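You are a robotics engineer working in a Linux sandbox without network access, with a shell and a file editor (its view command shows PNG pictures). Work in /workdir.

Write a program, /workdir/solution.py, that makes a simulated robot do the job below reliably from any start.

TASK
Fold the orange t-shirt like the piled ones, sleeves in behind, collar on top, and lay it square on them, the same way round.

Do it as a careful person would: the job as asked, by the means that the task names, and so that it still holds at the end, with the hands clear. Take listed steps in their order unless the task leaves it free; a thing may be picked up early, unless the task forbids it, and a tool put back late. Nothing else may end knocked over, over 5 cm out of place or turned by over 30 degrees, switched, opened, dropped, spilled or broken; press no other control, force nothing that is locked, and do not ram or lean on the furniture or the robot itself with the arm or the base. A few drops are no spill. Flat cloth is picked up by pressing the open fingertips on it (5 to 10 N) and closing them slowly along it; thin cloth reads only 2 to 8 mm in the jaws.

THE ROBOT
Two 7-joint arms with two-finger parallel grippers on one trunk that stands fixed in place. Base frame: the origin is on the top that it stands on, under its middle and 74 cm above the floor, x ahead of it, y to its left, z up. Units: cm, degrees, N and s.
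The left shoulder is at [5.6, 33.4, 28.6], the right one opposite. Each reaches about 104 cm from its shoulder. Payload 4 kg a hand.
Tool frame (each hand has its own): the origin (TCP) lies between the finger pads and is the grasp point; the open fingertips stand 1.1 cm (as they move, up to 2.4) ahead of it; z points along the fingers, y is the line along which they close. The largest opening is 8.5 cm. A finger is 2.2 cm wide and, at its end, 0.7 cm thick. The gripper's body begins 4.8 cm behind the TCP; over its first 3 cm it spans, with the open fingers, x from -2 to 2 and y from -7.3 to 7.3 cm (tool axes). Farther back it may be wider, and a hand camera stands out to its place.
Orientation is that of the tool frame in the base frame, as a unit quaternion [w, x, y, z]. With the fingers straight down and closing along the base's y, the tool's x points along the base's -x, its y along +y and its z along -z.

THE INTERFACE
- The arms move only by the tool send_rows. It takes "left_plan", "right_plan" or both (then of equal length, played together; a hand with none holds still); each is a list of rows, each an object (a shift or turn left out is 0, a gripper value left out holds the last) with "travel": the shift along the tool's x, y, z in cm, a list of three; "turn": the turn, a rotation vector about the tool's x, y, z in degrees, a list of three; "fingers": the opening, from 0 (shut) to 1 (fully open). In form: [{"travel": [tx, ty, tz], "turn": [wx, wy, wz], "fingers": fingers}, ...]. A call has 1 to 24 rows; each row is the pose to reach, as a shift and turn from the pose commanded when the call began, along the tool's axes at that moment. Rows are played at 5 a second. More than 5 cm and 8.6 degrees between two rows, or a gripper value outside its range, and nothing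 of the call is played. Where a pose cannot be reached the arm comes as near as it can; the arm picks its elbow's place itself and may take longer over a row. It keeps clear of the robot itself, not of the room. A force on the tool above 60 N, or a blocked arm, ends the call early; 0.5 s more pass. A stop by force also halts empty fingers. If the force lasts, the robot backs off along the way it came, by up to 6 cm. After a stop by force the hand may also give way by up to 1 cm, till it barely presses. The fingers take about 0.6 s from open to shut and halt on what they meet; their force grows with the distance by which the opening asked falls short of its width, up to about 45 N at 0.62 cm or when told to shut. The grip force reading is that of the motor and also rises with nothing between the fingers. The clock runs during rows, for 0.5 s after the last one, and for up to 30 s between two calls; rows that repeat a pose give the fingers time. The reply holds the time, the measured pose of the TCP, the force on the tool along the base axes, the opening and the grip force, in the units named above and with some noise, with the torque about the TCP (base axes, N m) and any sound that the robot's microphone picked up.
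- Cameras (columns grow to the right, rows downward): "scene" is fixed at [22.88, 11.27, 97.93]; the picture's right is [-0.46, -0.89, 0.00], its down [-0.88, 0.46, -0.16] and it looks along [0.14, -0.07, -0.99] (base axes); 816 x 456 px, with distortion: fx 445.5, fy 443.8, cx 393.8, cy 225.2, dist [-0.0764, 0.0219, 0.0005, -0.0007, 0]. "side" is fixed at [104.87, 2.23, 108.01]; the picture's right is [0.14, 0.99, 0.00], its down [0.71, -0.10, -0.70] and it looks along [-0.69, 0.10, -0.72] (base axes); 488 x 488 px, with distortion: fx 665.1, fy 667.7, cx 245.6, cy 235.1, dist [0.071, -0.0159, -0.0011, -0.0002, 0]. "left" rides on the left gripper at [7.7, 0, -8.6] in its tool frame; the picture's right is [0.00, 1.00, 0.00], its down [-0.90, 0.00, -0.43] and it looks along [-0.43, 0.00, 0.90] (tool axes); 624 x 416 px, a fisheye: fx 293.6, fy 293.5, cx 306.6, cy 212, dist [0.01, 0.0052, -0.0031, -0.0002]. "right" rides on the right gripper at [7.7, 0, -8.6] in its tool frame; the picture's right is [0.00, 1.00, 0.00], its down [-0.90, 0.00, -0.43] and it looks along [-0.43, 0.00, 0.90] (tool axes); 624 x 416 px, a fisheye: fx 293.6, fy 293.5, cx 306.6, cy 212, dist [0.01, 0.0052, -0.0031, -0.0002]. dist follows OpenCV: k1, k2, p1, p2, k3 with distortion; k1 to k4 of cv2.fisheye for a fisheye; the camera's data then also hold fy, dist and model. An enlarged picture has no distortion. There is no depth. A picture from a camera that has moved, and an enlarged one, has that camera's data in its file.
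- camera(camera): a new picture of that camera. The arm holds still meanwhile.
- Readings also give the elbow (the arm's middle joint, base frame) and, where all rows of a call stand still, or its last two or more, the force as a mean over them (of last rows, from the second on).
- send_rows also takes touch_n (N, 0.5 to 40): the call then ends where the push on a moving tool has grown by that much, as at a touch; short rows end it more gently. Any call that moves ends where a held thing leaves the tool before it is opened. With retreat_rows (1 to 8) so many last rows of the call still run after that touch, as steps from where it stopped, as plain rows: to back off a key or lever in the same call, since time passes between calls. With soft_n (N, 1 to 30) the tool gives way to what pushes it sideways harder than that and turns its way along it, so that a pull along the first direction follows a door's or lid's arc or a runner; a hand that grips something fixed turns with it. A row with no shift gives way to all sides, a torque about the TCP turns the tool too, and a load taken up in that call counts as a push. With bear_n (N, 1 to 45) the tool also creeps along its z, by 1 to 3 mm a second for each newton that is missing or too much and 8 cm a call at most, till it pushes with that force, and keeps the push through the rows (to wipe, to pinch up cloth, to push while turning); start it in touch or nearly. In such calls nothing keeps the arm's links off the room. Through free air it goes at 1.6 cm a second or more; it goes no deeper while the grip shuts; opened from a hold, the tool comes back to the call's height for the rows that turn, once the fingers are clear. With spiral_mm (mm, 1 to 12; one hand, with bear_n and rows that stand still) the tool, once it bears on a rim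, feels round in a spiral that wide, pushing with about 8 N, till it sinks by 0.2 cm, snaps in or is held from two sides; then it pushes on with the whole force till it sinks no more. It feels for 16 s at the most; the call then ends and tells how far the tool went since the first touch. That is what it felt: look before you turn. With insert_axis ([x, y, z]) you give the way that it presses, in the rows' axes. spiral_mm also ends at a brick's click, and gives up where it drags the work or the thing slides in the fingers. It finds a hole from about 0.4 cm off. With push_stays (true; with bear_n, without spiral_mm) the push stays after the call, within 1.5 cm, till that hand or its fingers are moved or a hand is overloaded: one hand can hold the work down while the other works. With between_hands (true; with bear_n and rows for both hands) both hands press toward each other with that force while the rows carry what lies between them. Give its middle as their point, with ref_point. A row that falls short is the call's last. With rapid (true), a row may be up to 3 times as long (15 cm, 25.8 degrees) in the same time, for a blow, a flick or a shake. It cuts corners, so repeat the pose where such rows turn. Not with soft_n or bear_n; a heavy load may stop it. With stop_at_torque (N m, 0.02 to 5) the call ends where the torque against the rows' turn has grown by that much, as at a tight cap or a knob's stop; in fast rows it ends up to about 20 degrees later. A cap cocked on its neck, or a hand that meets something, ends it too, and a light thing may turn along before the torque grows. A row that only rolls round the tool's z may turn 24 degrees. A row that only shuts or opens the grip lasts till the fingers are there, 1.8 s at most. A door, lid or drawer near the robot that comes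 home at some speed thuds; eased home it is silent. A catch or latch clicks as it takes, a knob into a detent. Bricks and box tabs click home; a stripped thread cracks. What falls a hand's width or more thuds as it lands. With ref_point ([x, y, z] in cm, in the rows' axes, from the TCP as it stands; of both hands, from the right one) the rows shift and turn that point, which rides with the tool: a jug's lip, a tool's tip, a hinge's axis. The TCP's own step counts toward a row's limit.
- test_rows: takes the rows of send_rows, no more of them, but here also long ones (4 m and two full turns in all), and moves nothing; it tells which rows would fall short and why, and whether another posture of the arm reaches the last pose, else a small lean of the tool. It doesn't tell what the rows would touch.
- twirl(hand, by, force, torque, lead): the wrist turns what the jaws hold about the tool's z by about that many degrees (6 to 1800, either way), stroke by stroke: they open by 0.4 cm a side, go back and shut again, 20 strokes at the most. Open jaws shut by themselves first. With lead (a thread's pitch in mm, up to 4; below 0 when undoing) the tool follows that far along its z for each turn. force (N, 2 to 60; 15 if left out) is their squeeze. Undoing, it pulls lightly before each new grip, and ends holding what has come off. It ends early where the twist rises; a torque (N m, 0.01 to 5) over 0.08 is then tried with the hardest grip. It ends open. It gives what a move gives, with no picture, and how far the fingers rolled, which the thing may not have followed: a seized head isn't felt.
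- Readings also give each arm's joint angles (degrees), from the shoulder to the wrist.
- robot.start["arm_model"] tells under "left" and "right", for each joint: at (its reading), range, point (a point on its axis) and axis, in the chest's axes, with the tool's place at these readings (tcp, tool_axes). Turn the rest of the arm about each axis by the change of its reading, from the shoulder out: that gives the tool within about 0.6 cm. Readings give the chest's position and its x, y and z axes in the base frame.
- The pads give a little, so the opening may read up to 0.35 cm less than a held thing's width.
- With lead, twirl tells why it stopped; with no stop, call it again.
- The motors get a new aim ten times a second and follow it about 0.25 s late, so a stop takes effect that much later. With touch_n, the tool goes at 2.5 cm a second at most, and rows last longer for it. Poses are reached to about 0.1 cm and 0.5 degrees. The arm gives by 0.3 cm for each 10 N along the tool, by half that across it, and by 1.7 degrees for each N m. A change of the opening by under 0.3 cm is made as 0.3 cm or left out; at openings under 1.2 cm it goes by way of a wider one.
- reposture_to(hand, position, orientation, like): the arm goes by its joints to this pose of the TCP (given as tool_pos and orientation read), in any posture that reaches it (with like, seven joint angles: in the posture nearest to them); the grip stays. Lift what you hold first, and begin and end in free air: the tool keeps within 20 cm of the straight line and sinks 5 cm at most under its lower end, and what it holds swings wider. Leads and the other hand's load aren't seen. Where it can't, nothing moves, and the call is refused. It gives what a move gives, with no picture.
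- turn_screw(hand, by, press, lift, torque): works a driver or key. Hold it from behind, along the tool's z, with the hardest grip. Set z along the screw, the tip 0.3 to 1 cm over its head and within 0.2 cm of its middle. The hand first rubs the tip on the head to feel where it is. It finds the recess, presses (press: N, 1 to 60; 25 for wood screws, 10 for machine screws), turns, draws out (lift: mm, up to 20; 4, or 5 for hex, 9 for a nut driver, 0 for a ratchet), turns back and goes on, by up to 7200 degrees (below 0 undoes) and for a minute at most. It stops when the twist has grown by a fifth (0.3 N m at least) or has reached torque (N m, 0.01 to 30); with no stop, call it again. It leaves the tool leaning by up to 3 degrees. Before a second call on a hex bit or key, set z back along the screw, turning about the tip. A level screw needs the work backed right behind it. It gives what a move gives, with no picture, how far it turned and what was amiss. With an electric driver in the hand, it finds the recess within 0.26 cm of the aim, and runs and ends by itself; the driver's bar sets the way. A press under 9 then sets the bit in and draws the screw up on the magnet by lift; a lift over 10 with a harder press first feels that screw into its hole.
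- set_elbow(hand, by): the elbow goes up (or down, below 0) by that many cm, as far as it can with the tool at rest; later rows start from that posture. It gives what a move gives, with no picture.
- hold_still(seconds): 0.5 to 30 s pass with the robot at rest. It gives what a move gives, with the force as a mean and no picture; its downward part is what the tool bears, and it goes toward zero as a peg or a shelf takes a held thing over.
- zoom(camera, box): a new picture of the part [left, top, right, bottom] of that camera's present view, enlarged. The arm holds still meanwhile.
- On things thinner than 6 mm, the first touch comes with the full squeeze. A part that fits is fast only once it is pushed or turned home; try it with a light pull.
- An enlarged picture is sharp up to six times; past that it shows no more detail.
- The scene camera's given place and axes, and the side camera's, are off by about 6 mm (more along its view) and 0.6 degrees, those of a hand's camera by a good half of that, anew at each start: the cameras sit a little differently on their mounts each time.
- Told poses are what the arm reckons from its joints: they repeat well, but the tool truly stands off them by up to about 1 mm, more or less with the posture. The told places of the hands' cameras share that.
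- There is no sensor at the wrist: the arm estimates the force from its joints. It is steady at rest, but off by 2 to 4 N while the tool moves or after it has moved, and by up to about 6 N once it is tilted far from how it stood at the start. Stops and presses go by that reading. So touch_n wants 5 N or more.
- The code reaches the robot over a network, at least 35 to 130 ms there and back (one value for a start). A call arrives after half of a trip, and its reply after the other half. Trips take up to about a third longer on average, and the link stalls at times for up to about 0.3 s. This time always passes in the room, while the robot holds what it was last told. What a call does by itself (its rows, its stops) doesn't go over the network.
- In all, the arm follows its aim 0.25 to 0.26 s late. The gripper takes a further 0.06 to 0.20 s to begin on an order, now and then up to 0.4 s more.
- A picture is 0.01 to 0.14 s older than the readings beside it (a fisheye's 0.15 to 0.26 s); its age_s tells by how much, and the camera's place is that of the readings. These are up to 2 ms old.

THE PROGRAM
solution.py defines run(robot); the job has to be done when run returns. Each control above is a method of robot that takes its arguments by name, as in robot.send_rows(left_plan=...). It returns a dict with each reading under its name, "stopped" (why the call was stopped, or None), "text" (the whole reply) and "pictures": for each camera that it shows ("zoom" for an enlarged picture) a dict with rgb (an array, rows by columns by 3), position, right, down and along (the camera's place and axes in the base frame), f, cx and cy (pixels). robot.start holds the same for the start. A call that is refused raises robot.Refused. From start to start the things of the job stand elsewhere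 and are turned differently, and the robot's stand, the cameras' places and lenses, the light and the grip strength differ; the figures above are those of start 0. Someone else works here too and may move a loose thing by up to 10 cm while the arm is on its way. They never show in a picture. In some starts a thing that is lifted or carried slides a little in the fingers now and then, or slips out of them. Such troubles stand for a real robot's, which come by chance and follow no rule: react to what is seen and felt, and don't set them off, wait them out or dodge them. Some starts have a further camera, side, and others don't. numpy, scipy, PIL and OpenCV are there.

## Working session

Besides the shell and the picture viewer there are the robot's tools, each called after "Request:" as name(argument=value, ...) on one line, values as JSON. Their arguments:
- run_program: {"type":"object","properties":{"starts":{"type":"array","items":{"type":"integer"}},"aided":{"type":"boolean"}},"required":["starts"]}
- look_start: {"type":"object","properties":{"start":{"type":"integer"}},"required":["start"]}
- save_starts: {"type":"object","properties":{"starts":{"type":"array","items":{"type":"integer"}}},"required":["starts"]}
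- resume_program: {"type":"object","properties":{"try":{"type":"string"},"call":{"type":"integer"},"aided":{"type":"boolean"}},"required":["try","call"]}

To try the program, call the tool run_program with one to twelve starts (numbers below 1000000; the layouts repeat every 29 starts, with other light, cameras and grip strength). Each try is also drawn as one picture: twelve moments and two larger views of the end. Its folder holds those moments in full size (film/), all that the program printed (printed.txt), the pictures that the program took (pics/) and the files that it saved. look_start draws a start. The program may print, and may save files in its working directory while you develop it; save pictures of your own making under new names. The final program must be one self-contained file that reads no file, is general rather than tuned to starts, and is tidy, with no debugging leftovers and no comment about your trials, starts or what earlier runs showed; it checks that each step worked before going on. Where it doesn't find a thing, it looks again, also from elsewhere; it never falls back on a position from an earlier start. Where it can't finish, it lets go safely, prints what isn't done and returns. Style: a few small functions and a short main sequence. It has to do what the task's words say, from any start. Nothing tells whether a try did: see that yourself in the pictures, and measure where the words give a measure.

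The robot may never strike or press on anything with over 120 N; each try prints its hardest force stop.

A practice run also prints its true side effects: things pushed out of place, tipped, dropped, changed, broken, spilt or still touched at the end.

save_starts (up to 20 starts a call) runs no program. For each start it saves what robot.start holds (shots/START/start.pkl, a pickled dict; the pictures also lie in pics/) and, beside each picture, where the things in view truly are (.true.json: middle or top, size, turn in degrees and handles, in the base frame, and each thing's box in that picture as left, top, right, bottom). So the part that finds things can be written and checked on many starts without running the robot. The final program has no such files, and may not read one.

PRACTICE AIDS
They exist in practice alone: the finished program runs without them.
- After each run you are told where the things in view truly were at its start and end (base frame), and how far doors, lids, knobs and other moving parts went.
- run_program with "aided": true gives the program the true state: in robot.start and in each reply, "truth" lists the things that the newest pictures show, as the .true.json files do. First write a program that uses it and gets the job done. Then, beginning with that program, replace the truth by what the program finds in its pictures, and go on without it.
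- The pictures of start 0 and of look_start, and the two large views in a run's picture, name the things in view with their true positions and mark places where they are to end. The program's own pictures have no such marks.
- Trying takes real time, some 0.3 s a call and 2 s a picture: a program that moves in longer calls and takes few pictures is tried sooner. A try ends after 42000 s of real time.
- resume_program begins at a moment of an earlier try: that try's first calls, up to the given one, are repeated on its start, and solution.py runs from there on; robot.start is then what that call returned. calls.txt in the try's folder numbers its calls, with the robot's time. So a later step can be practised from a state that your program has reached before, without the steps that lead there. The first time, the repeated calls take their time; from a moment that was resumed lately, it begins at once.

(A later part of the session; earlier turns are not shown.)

```bash
cd /workdir && cat src/b_see.py
```

```text
# ---------------------------------------------------------------- seeing

CELL = 0.25
MAP_CORNER = -20 - 90j
MAP = MAP_CORNER + CELL * (np.arange(480)[:, None] + 1j * np.arange(720))


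def lookup(layer, places):
    """The values of a map layer at these places."""
    cells = np.rint(xy(np.asarray(places) - MAP_CORNER) / CELL).astype(int)
    return layer[np.clip(cells[..., 0], 0, MAP.shape[0] - 1), np.clip(cells[..., 1], 0, MAP.shape[1] - 1)]


def disc(radius):
    size = 2 * round(radius / CELL) + 1
    return cv2.getStructuringElement(cv2.MORPH_ELLIPSE, (size, size))


def morph(mask, operation, radius):
    return cv2.morphologyEx(mask.astype(np.uint8), operation, disc(radius)) > 0


def depth_in(mask):
    """How far each cell lies inside the mask, in cm; below 0 outside."""
    inside, outside = (cv2.distanceTransform(m.astype(np.uint8), cv2.DIST_L2, 5) for m in (mask, ~mask))
    return CELL * np.clip(inside - outside - np.where(mask, 0.5, -0.5), -400, 400)


def largest(mask):
    labels, count = ndimage.label(mask)
    return labels == 1 + np.argmax(np.bincount(labels.ravel())[1:]) if count else mask


def area(mask):
    return mask.sum() * CELL ** 2


def outline(mask):
    """The points round a mask, anticlockwise."""
    ring = max(cv2.findContours(mask.astype(np.uint8), cv2.RETR_EXTERNAL, cv2.CHAIN_APPROX_NONE)[0], key=len)
    return trace(MAP[ring[:, 0, 1], ring[:, 0, 0]], CELL)


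def from_above(picture, height):
    """A hand camera's picture redrawn on the map, for things at that height; black where unseen."""
    rays = np.dstack([MAP.real, MAP.imag, np.full(MAP.shape, height)]) - picture["position"]
    right, down, along = (rays @ np.asarray(picture[axis]) for axis in ("right", "down", "along"))
    off_axis = np.hypot(right, down) + 1e-9
    angle = np.arctan2(off_axis, along)
    scale = angle * np.polyval([*picture["dist"][3::-1], 1], angle ** 2) / off_axis
    columns = np.where(angle < 1.05, right * scale * picture["f"] + picture["cx"], -9)
    rows = down * scale * picture["fy"] + picture["cy"]
    return cv2.remap(picture["rgb"], columns.astype(np.float32), rows.astype(np.float32), cv2.INTER_LINEAR)


def tints(image, blur):
    """Redness, yellowness and brightness of each cell."""
    smooth = cv2.GaussianBlur(image.astype(np.float32), (0, 0), blur / CELL)
    red, green, blue = np.log(smooth + 6).transpose(2, 0, 1)
    return red - green, green - blue, smooth.max(2)


View = namedtuple("View", "shirt printed blue seen image")


def read_view(picture, height=0.4):
    """Masks of the orange shirt, its yellow print, the blue pile and all that the picture shows."""
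    image = from_above(picture, height)
    redness, yellowness, brightness = tints(image, 0.2)
    seen = morph(brightness > 28, cv2.MORPH_OPEN, 0.5)
    bare = seen & (np.abs(redness - 0.2) < 0.3)
    bare_red, bare_yellow = (np.median(tint[bare]) if bare.any() else 0.2 for tint in (redness, yellowness))
    orange = seen & (redness > bare_red + 0.26)
    if area(orange) > 50:
        orange &= redness > (bare_red + np.percentile(redness[orange], 30)) / 2 - 0.03
    printed = morph(seen & ~orange & (yellowness > bare_yellow + 0.45), cv2.MORPH_OPEN, 0.5)
    printed &= morph(orange, cv2.MORPH_DILATE, 3)
    shirt = morph(morph(orange | printed, cv2.MORPH_CLOSE, 0.5), cv2.MORPH_OPEN, 0.5)
    shirt = ndimage.binary_fill_holes(largest(shirt))
    blue = largest(morph(seen & (redness + yellowness < bare_red + bare_yellow - 0.65), cv2.MORPH_OPEN, 0.5))
    return View(shirt, printed & shirt, ndimage.binary_fill_holes(blue), seen, image)


def grain_of(image):
    """The run of the stripes at each cell, as a doubled angle; long where they are all parallel."""
    shade = np.log(image[..., 1].astype(np.float32) + 6)
    slope_x, slope_y = np.gradient(cv2.GaussianBlur(shade, (0, 0), 1) - cv2.GaussianBlur(shade, (0, 0), 4))
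    return ndimage.gaussian_filter(unit((slope_x + 1j * slope_y) ** 2), 1.5 / CELL)


def woodiness(picture):
    """How much each cell looks like the top before the robot (-2 to 2, 0 if unknown), and its grain."""
    image, view = from_above(picture, 0), read_view(picture)
    redness, yellowness, brightness = tints(image, 0.7)
    cloth = morph(view.shirt | view.blue, cv2.MORPH_DILATE, 4)
    known = morph(view.seen & (brightness > 55), cv2.MORPH_ERODE, 2.5) & ~cloth
    sample = known & (np.abs(MAP - 20) < 25)
    hue, grain = yellowness - 1.7 * redness, grain_of(image)
    run = unit((grain * np.abs(grain) ** 6)[sample].sum())
    score = np.clip((hue - np.percentile(hue[sample], 60)) / 0.03 + 1.2, -1, 1)
    score += np.clip(((grain / run).real - 0.45) / 0.25, -1, 1)
    return np.where(cloth, 1, score * known), run


def find_table(pictures):
    """The bare table top: the rectangle that holds the most wood, less what stands on it."""
    scores, runs = zip(*map(woodiness, pictures))
    wood, places = ((np.sum(scores, 0) - 0.3) * (MAP.real > 10))[::2, ::2].ravel(), MAP[::2, ::2].ravel()
    best = -np.inf
    for across in np.sqrt(unit(sum(runs))) * heading(np.arange(-2, 2.1)):
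        ways = across * 1j ** np.arange(4)
        reach = (places / ways[:, None]).real
        least = (FOOTINGS / ways[:, None]).real.max(1) + 4
        edges = least + 20
        for side in [*range(4)] * 2:
            within = np.delete(reach < edges[:, None], side, 0).all(0) & (reach[side] > least[side])
            gain = np.cumsum(np.bincount((2 * (reach[side, within] - least[side])).astype(int), wood[within], 1))
            edges[side] = least[side] + (1 + np.argmax(gain)) / 2
        total = wood[(reach < edges[:, None]).all(0)].sum()
        if total > best:
            best, top = total, ((MAP / ways[:, None, None]).real < edges[:, None, None]).all(0)
    foreign = ndimage.gaussian_filter(np.max(scores, 0), 2 / CELL) < 0.2
    foreign = morph(foreign & top & (MAP.real > 20), cv2.MORPH_OPEN, 4)
    return top, morph(foreign, cv2.MORPH_DILATE, 4)


Box = namedtuple("Box", "frame length width")
PILE_TOP = 4.2


def find_pile(view):
    """The top shirt of the pile, its frame pointing to the collar, and whether it is in full view."""
    middle, size, angle = cv2.minAreaRect(xy(outline(view.blue)).astype(np.float32))
    width, length = sorted(size)
    frame = Frame(complex(*middle), heading(angle + 90 * (size[1] > size[0])))
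    local = frame.local(MAP[view.blue])
    central = local.real[np.abs(local.imag) < 2]
    if central.max() + central.min() > 0:
        frame = Frame(frame.origin, -frame.ahead)
    hidden = morph(view.blue, cv2.MORPH_DILATE, 1.5) & view.shirt
    return Box(frame, length, width), area(view.blue) > 0.85 * length * width and area(hidden) < 9


# The flat shirt from the middle between its neck points: toward the collar + i * across.
NECK, SHOULDER, CUFF, ARMPIT, HEM = 5.35j, -4.2 + 14j, -12.7 + 24.3j, -17.4 + 15.3j, -41.5 + 15.3j
NECKLINE = [np.conj(NECK), -1.4 - 2.6j, -1.7, -1.4 + 2.6j, NECK]
UPPER_EDGE = [[-2 - 9.5j, *NECKLINE, SHOULDER, CUFF, -18.6 + 20.3j, ARMPIT]]
YOKE = [[-2.7 - 11j, *NECKLINE, -2.7 + 11j]]
COLLAR = [[-0.7 - 6.4j, -5.1j, -0.9 - 3j, -1.25, -0.9 + 3j, 5.1j, -0.7 + 6.4j]]
SKIRT = [[HEM + 17, HEM, np.conj(HEM), np.conj(HEM) + 17]]


def mirrored(edges):
    return [np.conj(edge[::-1]) for edge in edges]


def frames_round(frame, shift, turn, shifts=5, turns=5):
    steps = np.linspace(-shift, shift, shifts)
    x, y, angle = (grid.reshape(-1, 1) for grid in np.meshgrid(steps, steps, np.linspace(-turn, turn, turns)))
    return Frame(frame.origin + x + 1j * y, frame.ahead * heading(angle))


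def match(mask, edges, near=None, hidden=None, within=12):
    """The least misfit in cm of these anticlockwise edges on the mask's outline, and the frame in which they lie so.

    Where a map layer tells that cloth may be hidden, a miss counts for little.
    """
    lines = [trace(edge, 1.0) for edge in edges]
    inward = np.concatenate([1j * unit(np.gradient(line)) for line in lines])
    points, depth = np.concatenate(lines), depth_in(mask)
    pivot = points.mean()
    probes, wanted = np.r_[points + 0.6 * inward, points - 0.6 * inward] - pivot, np.repeat([0.6, -0.6], len(points))
    worst = np.full(MAP.shape, 2.5) if hidden is None else np.where(hidden & (depth > -7), 0.8, 2.5)

    def best(frames, every=1):
        places = frames.world(probes[::every])
        misses = np.minimum(np.abs(lookup(depth, places) - wanted[::every]), lookup(worst, places))
        errors = np.sqrt((misses ** 2).mean(1))
        return [(errors[k], Frame(frames.origin[k, 0], frames.ahead[k, 0])) for k in np.argsort(errors)[:12]]

    if near:
        seeds = best(frames_round(Frame(near.world(pivot), near.ahead), within, 24, 25, 13), 2)[:1]
    else:
        spots = MAP[::5, ::5][depth[::5, ::5] > -3]
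        origins, angles = (grid.reshape(-1, 1) for grid in np.meshgrid(spots, np.arange(0, 360, 8)))
        seeds = best(Frame(origins, heading(angles)), 3)
    for shift, turn in ((1, 4), (0.3, 1.2)):
        seeds = [best(frames_round(frame, shift, turn))[0] for _, frame in seeds]
    error, frame = cheapest(seeds)
    return error, Frame(frame.world(-pivot), frame.ahead)


def likeliest_match(mask, edges, guess, hidden=None):
    """Like match, but a fit near the guess goes before a slightly better one elsewhere."""
    near, anywhere = (match(mask, edges, frame, hidden) for frame in (guess, None))
    return near if near[0] < anywhere[0] + 0.25 else anywhere


def find_collar(shirt, guess):
    """How unlike a collar the outline is near a guess (1 is too unlike), and the middle between its points."""
    misfit, collar = match(shirt, COLLAR, guess, within=4.5)
    return misfit / 0.6, collar.origin


def creasing(view, frame):
    """How steeply the shading of the plain cloth changes across the middle of a folded shirt, per cm."""
    redness, _, brightness = tints(view.image, 0.35)
    plain = morph(view.shirt & (redness > np.median(redness[view.shirt]) - 0.15), cv2.MORPH_ERODE, 1)
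    plain &= np.abs(frame.local(MAP).real + 1.5) < 6
    slope_x, slope_y = np.gradient(np.log(brightness + 6), CELL)
    return np.sqrt((((slope_x + 1j * slope_y) / frame.ahead).imag[plain] ** 2).sum() / (plain.sum() + 1))


def corner_at(mask, tip):
    """A frame at a place on the mask's outline that points out of the mask."""
    return Frame(tip, unit(tip - MAP[mask & (np.abs(MAP - tip) < 5)].mean()))


def box_round(mask, ahead):
    """The tightest box round a mask that points roughly that way."""
    directions = ahead * heading(np.arange(-20, 20.1, 0.5))
    local = xy(outline(mask) / directions[:, None])
    low, high = np.percentile(local, [2, 98], axis=1)
    k = np.argmin((high - low).prod(1))
    return Box(Frame(complex(*(high + low)[k] / 2) * directions[k], directions[k]), *(high - low)[k])
```

```bash
cd /workdir && cat src/c_arm.py
```

```text
# ---------------------------------------------------------------- arms

HANDS = ("left", "right")
BASE = {"left": 6 + 33j, "right": 6 - 33j}
FOOTINGS = np.array([0, *BASE.values()])
SHOULDER_HEIGHT, UPPER_ARM, FOREARM = 28.6, 42.1, 31.4
TIP, WRIST = 2.4, 33.4  # from the shut fingertips back to the TCP, and to the wrist
HAND_BALLS = np.array([[0, 0, -2, 2], [0, 2.6, -7, 2.8], [0, -2.6, -7, 2.8], [0, 0, -12.5, 4.3], [0, 0, -19, 4.6],
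                       [0, 0, -26, 4.6], [0, 0, -WRIST, 5.2], [7.7, 0, -12, 2.7], [5.5, 2.5, -18.5, 3],
                       [5.5, -2.5, -18.5, 3]])
FIXED_BALLS = np.array([[0, 0, 3, 6], [2, 0, 10, 5], [-13, 0, 70, 12]] + [[-z / 4, 0, z, 3] for z in range(18, 60, 7)]
                       + [[base.real, base.imag, z, 5] for base in BASE.values() for z in (4, 12, 20, 28)])
LOW, HOVER, FARTHEST = 9, 12, 68  # heights of the fingertips, and how far ahead any part of an arm may go
LINK_RADII = [5.4, 6.5, 8, 5.2, 6, 7.5, 9]  # wider toward the elbow, which the arm places by itself
LEANS = np.r_[0, (np.array([[10], [22], [35], [50], [68]]) * heading(np.arange(0, 360, 30))).ravel()]


def make_pose(place, height, yaw, lean=0):
    return np.stack(np.broadcast_arrays(np.real(place), np.imag(place), height, yaw, np.real(lean), np.imag(lean)), -1)


def place_of(pose):
    return pose[..., 0] + 1j * pose[..., 1]


def raised(pose, by):
    return pose + make_pose(0, by, 0)


def turned(poses):
    """The tool's rotations at these poses."""
    _, _, _, yaw, lean_x, lean_y = np.reshape(poses, (-1, 6)).T
    upright = Rotation.from_euler("xz", np.c_[np.full_like(yaw, 180), yaw], degrees=True)
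    return Rotation.from_rotvec(np.c_[lean_y, -lean_x, 0 * yaw], degrees=True) * upright


def dot(a, b):
    return (a * b).sum(-1, keepdims=True)


def normed(vectors):
    return vectors / np.sqrt(dot(vectors, vectors) + 1e-9)


def gaps(balls, others):
    """The least gap between each set of balls and each other set."""
    a, b = balls.reshape(-1, 4), others.reshape(-1, 4)
    squares = dot(a[:, :3], a[:, :3]) + dot(b[:, :3], b[:, :3]).T - 2 * a[:, :3] @ b[:, :3].T
    gap = np.sqrt(over(squares)) - a[:, 3:] - b[:, 3]
    return gap.reshape(*balls.shape[:2], *others.shape[:2]).min((1, 3))


def posture(hand, poses):
    """How awkward these poses are for the arm with its elbow up, and balls that cover the arm."""
    poses = np.reshape(poses, (-1, 6))
    axes = turned(poses).as_matrix()
    centres = poses[:, None, :3] + HAND_BALLS[:, :3] @ axes.transpose(0, 2, 1)
    shoulder, wrist = np.r_[xy(BASE[hand]), SHOULDER_HEIGHT], centres[:, 6]
    span, line = np.linalg.norm(wrist - shoulder, axis=1, keepdims=True), normed(wrist - shoulder)
    along = (UPPER_ARM ** 2 - FOREARM ** 2 + span ** 2) / (2 * span)
    upward = normed([0, 0, 1] - line * line[:, 2:])
    elbow = shoulder + along * line + np.sqrt(over(UPPER_ARM ** 2 - along ** 2)) * upward
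    forearm, fingers = normed(wrist - elbow), axes[..., 2]
    hinge, outward = normed(np.cross(fingers, forearm)), place_of(wrist) - BASE[hand]
    bend = np.degrees(np.arccos(np.clip(dot(forearm, fingers)[:, 0], -1, 1)))
    roll = np.degrees(np.arccos(np.clip(dot(hinge, axes[..., 1])[:, 0], -1, 1)))
    roll = np.maximum(roll, np.abs(poses[:, 3] - bearing(outward)))
    links = np.stack([start + share * (elbow - start) for start in (wrist, shoulder + 0 * wrist)
                      for share in (0.25, 0.5, 0.75)] + [elbow], 1)
    balls = np.concatenate([np.dstack([centres, 0 * centres[..., 0] + HAND_BALLS[:, 3]]),
                            np.dstack([links, 0 * links[..., 0] + LINK_RADII])], 1)
    room = np.minimum(gaps(balls[:, :12], FIXED_BALLS[None])[:, 0], (balls[:, 1:, 2] - balls[:, 1:, 3]).min(1))
    behind, ahead = ((BASE[hand] - place_of(elbow)) / unit(outward)).real, (balls[..., 0] + balls[..., 3]).max(1)
    excess = [29.5 - span[:, 0], span[:, 0] - 68, (bend - 102) / 3, (25 - bend) / 4, (roll - 130) / 9,
              (behind - 3) / 3, (20 - np.abs(outward)) / 3, (-3 - outward.real) / 3, 1.5 * (2.5 - room),
              ahead - FARTHEST]
    return (over(np.array(excess)) ** 2).sum(0), balls


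class Course:
    """A hand's way with the leans it could take at each pose.

    For a pinch both fingertips stay level. With a roll, the hand keeps that lean along the pinched ridge.
    """

    def __init__(self, hand, way, surcharge=0, roll=None):
        low, ridge = way[:, 2:3] < LOW, heading(way[:, 3:4])
        self.leans = np.tile(LEANS, (len(way), 1)) if roll is None else ridge * (roll + 1j * np.linspace(-48, 48, 9))
        if low[0]:
            self.leans[0] = ridge[0] * (np.linspace(-42, 42, len(LEANS)) if roll is None else roll)
        self.hand, self.poses = hand, way[:, None] + make_pose(0, 0, 0, self.leans)
        strain, balls = posture(hand, self.poses)
        self.costs = strain.reshape(self.leans.shape) + np.abs(self.leans) ** 2 / np.where(low, 900, 2400)
        self.costs += surcharge / len(way)
        if low[0]:
            self.costs[0] += posture(hand, raised(self.poses[0], HOVER))[0]
        self.balls = balls.reshape(*self.leans.shape, -1, 4)
        self.least = self.costs.min(1).sum()

    def costs_after(self, k, last):
        """The costs of the leans at a pose after that lean at the one before; the wrist keeps off the arm's base."""
        midway = place_of(self.balls[k, :, 6] + self.balls[k - 1, last, 6]) / 2 - BASE[self.hand]
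        change = np.abs(self.leans[k] - self.leans[k - 1, last])
        return self.costs[k] + change ** 2 / 900 + (over(22 - np.abs(midway)) / 3) ** 2


def fit_pair(first, second, limit=np.inf):
    """The leans with which two courses stay in reach and clear of each other: the cost and the ways."""
    total, chosen = 0, []
    for k in range(len(first.poses)):
        costs = [course.costs_after(k, chosen[-1][n]) if k else course.costs[0]
                 for n, course in enumerate((first, second))]
        for spread in (0, 6):
            a, b = (np.flatnonzero(cost <= cost.min() + spread) for cost in costs)
            clash = over(5 - gaps(first.balls[k, a], second.balls[k, b])) ** 2
            if not clash.any():
                break
        both = costs[0][a, None] + costs[1][b] + clash
        i, j = np.unravel_index(both.argmin(), both.shape)
        total += both[i, j]
        chosen.append((a[i], b[j]))
        if total > limit:
            return np.inf, None
    steps = np.arange(len(chosen))
    return total, {course.hand: course.poses[steps, pick] for course, pick in zip((first, second), zip(*chosen))}


def best_pair(pairs):
    best = np.inf, None
    for first, second in sorted(pairs, key=lambda pair: pair[0].least + pair[1].least):
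        if first.least + second.least < best[0]:
            best = cheapest([best, fit_pair(first, second, best[0])])
    return best


def pinch_courses(hand, way, twists, rolls):
    """The courses of a hand for a way that begins with a pinch: either way round, and a little twisted."""
    for flip, twist, roll in itertools.product((0, 180), twists, rolls):
        course = way + make_pose(0, 0, flip + twist)
        off = course[:, 3] - bearing(place_of(course) - BASE[hand])
        course[:, 3] -= 360 * round((off.min() + off.max()) / 720)
        yield Course(hand, course, abs(twist) / 18, roll)


def rest_pose(hand):
    outward = heading(10 * np.sign(BASE[hand].imag))
    return make_pose(BASE[hand] + 27 * outward, 44, bearing(outward))


def plan_ways(ways, twists=(0, -25, 25), rolls=(None,)):
    """Fit yaws and leans to the hands' ways: the cost, and each hand's poses. A hand with no way rests."""
    stops = len(next(iter(ways.values())))
    ways = {hand: ways.get(hand, np.tile(rest_pose(hand), (stops, 1))) for hand in HANDS}
    courses = [pinch_courses(hand, way, twists, rolls) if way[0, 2] < LOW else [Course(hand, way)]
               for hand, way in ways.items()]
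    return best_pair(itertools.product(*courses))


def is_safe(ways):
    """Tell that both arms can follow these ways and stay apart."""
    (left_strain, left), (right_strain, right) = (posture(hand, ways[hand]) for hand in HANDS)
    return max(left_strain.max(), right_strain.max()) < 20 and gaps(left, right).diagonal().min() > 0


def reach_cost(hand, places):
    """A quick guess at how awkward it is to work at these places."""
    distance = np.abs(places - BASE[hand])
    excess = [(30 - distance) / 9, (20 - distance) / 3, (distance - 63) / 10, (distance - 86) / 2,
              (19 - np.abs(places)) / 3, (12 - np.real(places)) / 4]
    return (over(np.array(excess)) ** 2).sum(0)


def pair_cost(left, right):
    """A quick guess at how awkward it is to have the hands at these places together."""
    apart = []
    for sign, hand, own, other in ((-1, "left", left, right), (1, "right", right, left)):
        seen = (other - BASE[hand]) * np.conj(unit(own - BASE[hand]))
        apart.append(np.where(seen.real < np.abs(own - BASE[hand]), sign * seen.imag, np.abs(own - other)))
    return reach_cost("left", left) + reach_cost("right", right) + (over(15 - np.minimum(*apart)) / 5) ** 2


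class Rig:
    """The robot, moved by poses of the fingertips."""

    def __init__(self, robot):
        self.robot, self.state = robot, dict(robot.start)
        self.yaw, self.holding = dict.fromkeys(HANDS, 0), set()

    def call(self, control, **arguments):
        reply = getattr(self.robot, control)(**arguments)
        self.state.update(reply)
        return reply

    def time(self):
        return self.state["time_s"]

    def picture(self, hand):
        return self.call("camera", camera=hand)["pictures"][hand]

    def tool(self, hand):
        position, orientation = self.state[hand + "_tool_pos"], self.state[hand + "_orientation"]
        return np.array(position), Rotation.from_quat(np.roll(orientation, -1))

    def pose(self, hand):
        position, rotation = self.tool(hand)
        fingers = rotation.apply([0, 0, 1])
        lean = unit(place_of(fingers)) * np.degrees(np.arccos(np.clip(-fingers[2], -1, 1)))
        yaw = -bearing(place_of((turned(make_pose(0, 0, 0, lean))[0].inv() * rotation).apply([1, 0, 0])))
        tip = position + TIP * fingers
        return make_pose(place_of(tip), tip[2], self.yaw[hand] + wrap(yaw - self.yaw[hand]), lean)

    def holds(self, hand, least=0.12):
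        return least < self.state[hand + "_grip_width"] < 2.4

    def squeeze(self):
        """Ease and shut again any fingers that halted on the soft cloth short of their full force."""
        for hand in HANDS:
            if hand in self.holding and self.state[hand + "_finger_force"] < 15:
                eased = max(self.state[hand + "_grip_width"] + 0.06, 0.42)
                self.call("send_rows", **{hand + "_plan": [{"fingers": eased / 8.5}, {"fingers": 0}]})

    def settle(self, hand, pose):
        """Go to a pose by the joints, with the elbow up and the wrist bent the usual way."""
        rotation, swivel = turned(pose)[0], float(-np.sign(BASE[hand].imag) * bearing(place_of(pose) - BASE[hand]))
        self.call("reposture_to", hand=hand, position=(pose[:3] - rotation.apply([0, 0, TIP])).tolist(),
                  orientation=np.roll(rotation.as_quat(), 1).tolist(), like=[swivel, 15, 0, 90, 0, 75, 0])
        self.yaw[hand] = pose[3]

    def unwind(self, limit=55):
        """Settle an arm whose elbow has swung out further than that or whose wrist has flipped."""
        for hand in HANDS:
            joints = self.state[hand + "_joint angles"]
            if abs(joints[2]) > limit or joints[5] < 0:
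                with contextlib.suppress(self.robot.Refused):
                    self.settle(hand, self.pose(hand))

    def rows(self, hand, poses, openings):
        position, rotation = self.tool(hand)
        goals = turned(poses)
        travels = rotation.inv().apply(poses[:, :3] - goals.apply([0, 0, TIP]) - position)
        turns = (rotation.inv() * goals).as_rotvec(degrees=True)
        return [{"travel": travel.tolist(), "turn": turn.tolist(),
                 **({} if np.isnan(cm) or hand in self.holding else {"fingers": cm / 8.5})}
                for travel, turn, cm in zip(travels, turns, openings)]

    def move(self, ways, openings=np.nan, step=4.4, **options):
        """Lead the hands through their poses together, free ones with these openings (cm); tell if they got there."""
        ways = {hand: np.vstack([self.pose(hand), way]) for hand, way in ways.items()}
        legs = np.abs(np.diff(list(ways.values()), axis=1))
        length, swing = np.linalg.norm(legs[..., :3], axis=2), np.linalg.norm(legs[..., 4:], axis=2) + legs[..., 3]
        counts = np.ceil(np.maximum(length / step, swing / 8.2).max(0) + 1e-6).astype(int)
        times = np.concatenate([k + np.arange(1, count + 1) / count for k, count in enumerate(counts)])
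        openings = np.repeat(np.broadcast_to(openings, counts.shape), counts).astype(float)
        for part in np.array_split(np.arange(len(times)), np.ceil(len(times) / 24)):
            poses = {hand: np.array([np.interp(times[part], np.arange(len(way)), column) for column in way.T]).T
                     for hand, way in ways.items()}
            plans = {hand + "_plan": self.rows(hand, poses[hand], openings[part]) for hand in ways}
            stopped = self.call("send_rows", **plans, **options)["stopped"]
            self.yaw.update({hand: poses[hand][:, 3].mean() for hand in ways})
            self.yaw.update({hand: self.pose(hand)[3] for hand in ways})
            if stopped or any(np.linalg.norm(self.pose(hand)[:3] - poses[hand][-1, :3]) > 1.5 for hand in ways):
                return False
        return True

    def glide(self, ways, openings=np.nan):
        """Like move, with the hands leaning further where reach or the other hand asks for it."""
        stops = len(next(iter(ways.values())))
        _, fitted = fit_pair(*(Course(hand, ways.get(hand, np.tile(self.pose(hand), (stops, 1)))) for hand in HANDS))
        return self.move({hand: fitted[hand] for hand in ways}, openings)

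    def travel(self, goals, openings=np.nan):
        """Bring hands to new poses through free air, together or one after the other."""
        shares = np.linspace(0, 1, 7)[:, None]
        ways = {hand: self.pose(hand) + shares * (goals.get(hand, self.pose(hand)) - self.pose(hand)) for hand in HANDS}
        for hand in goals:
            ways[hand][1:-1, 2] = np.maximum(ways[hand][1:-1, 2], HOVER)
        together, early, late = np.arange(1, 7), np.minimum(np.arange(1, 13), 6), over(np.arange(-5, 7))
        timings = [(together, together)] + [(early, late), (late, early)] * (len(goals) == 2)
        _, fitted = best_pair([[Course(hand, ways[hand][timing], len(timing) / 6)
                                for hand, timing in zip(HANDS, pair)] for pair in timings])
        if not self.move({hand: np.vstack([fitted[hand][:-1], goals[hand]]) for hand in goals}, openings):
            raise Setback("a hand did not get to its place")
```

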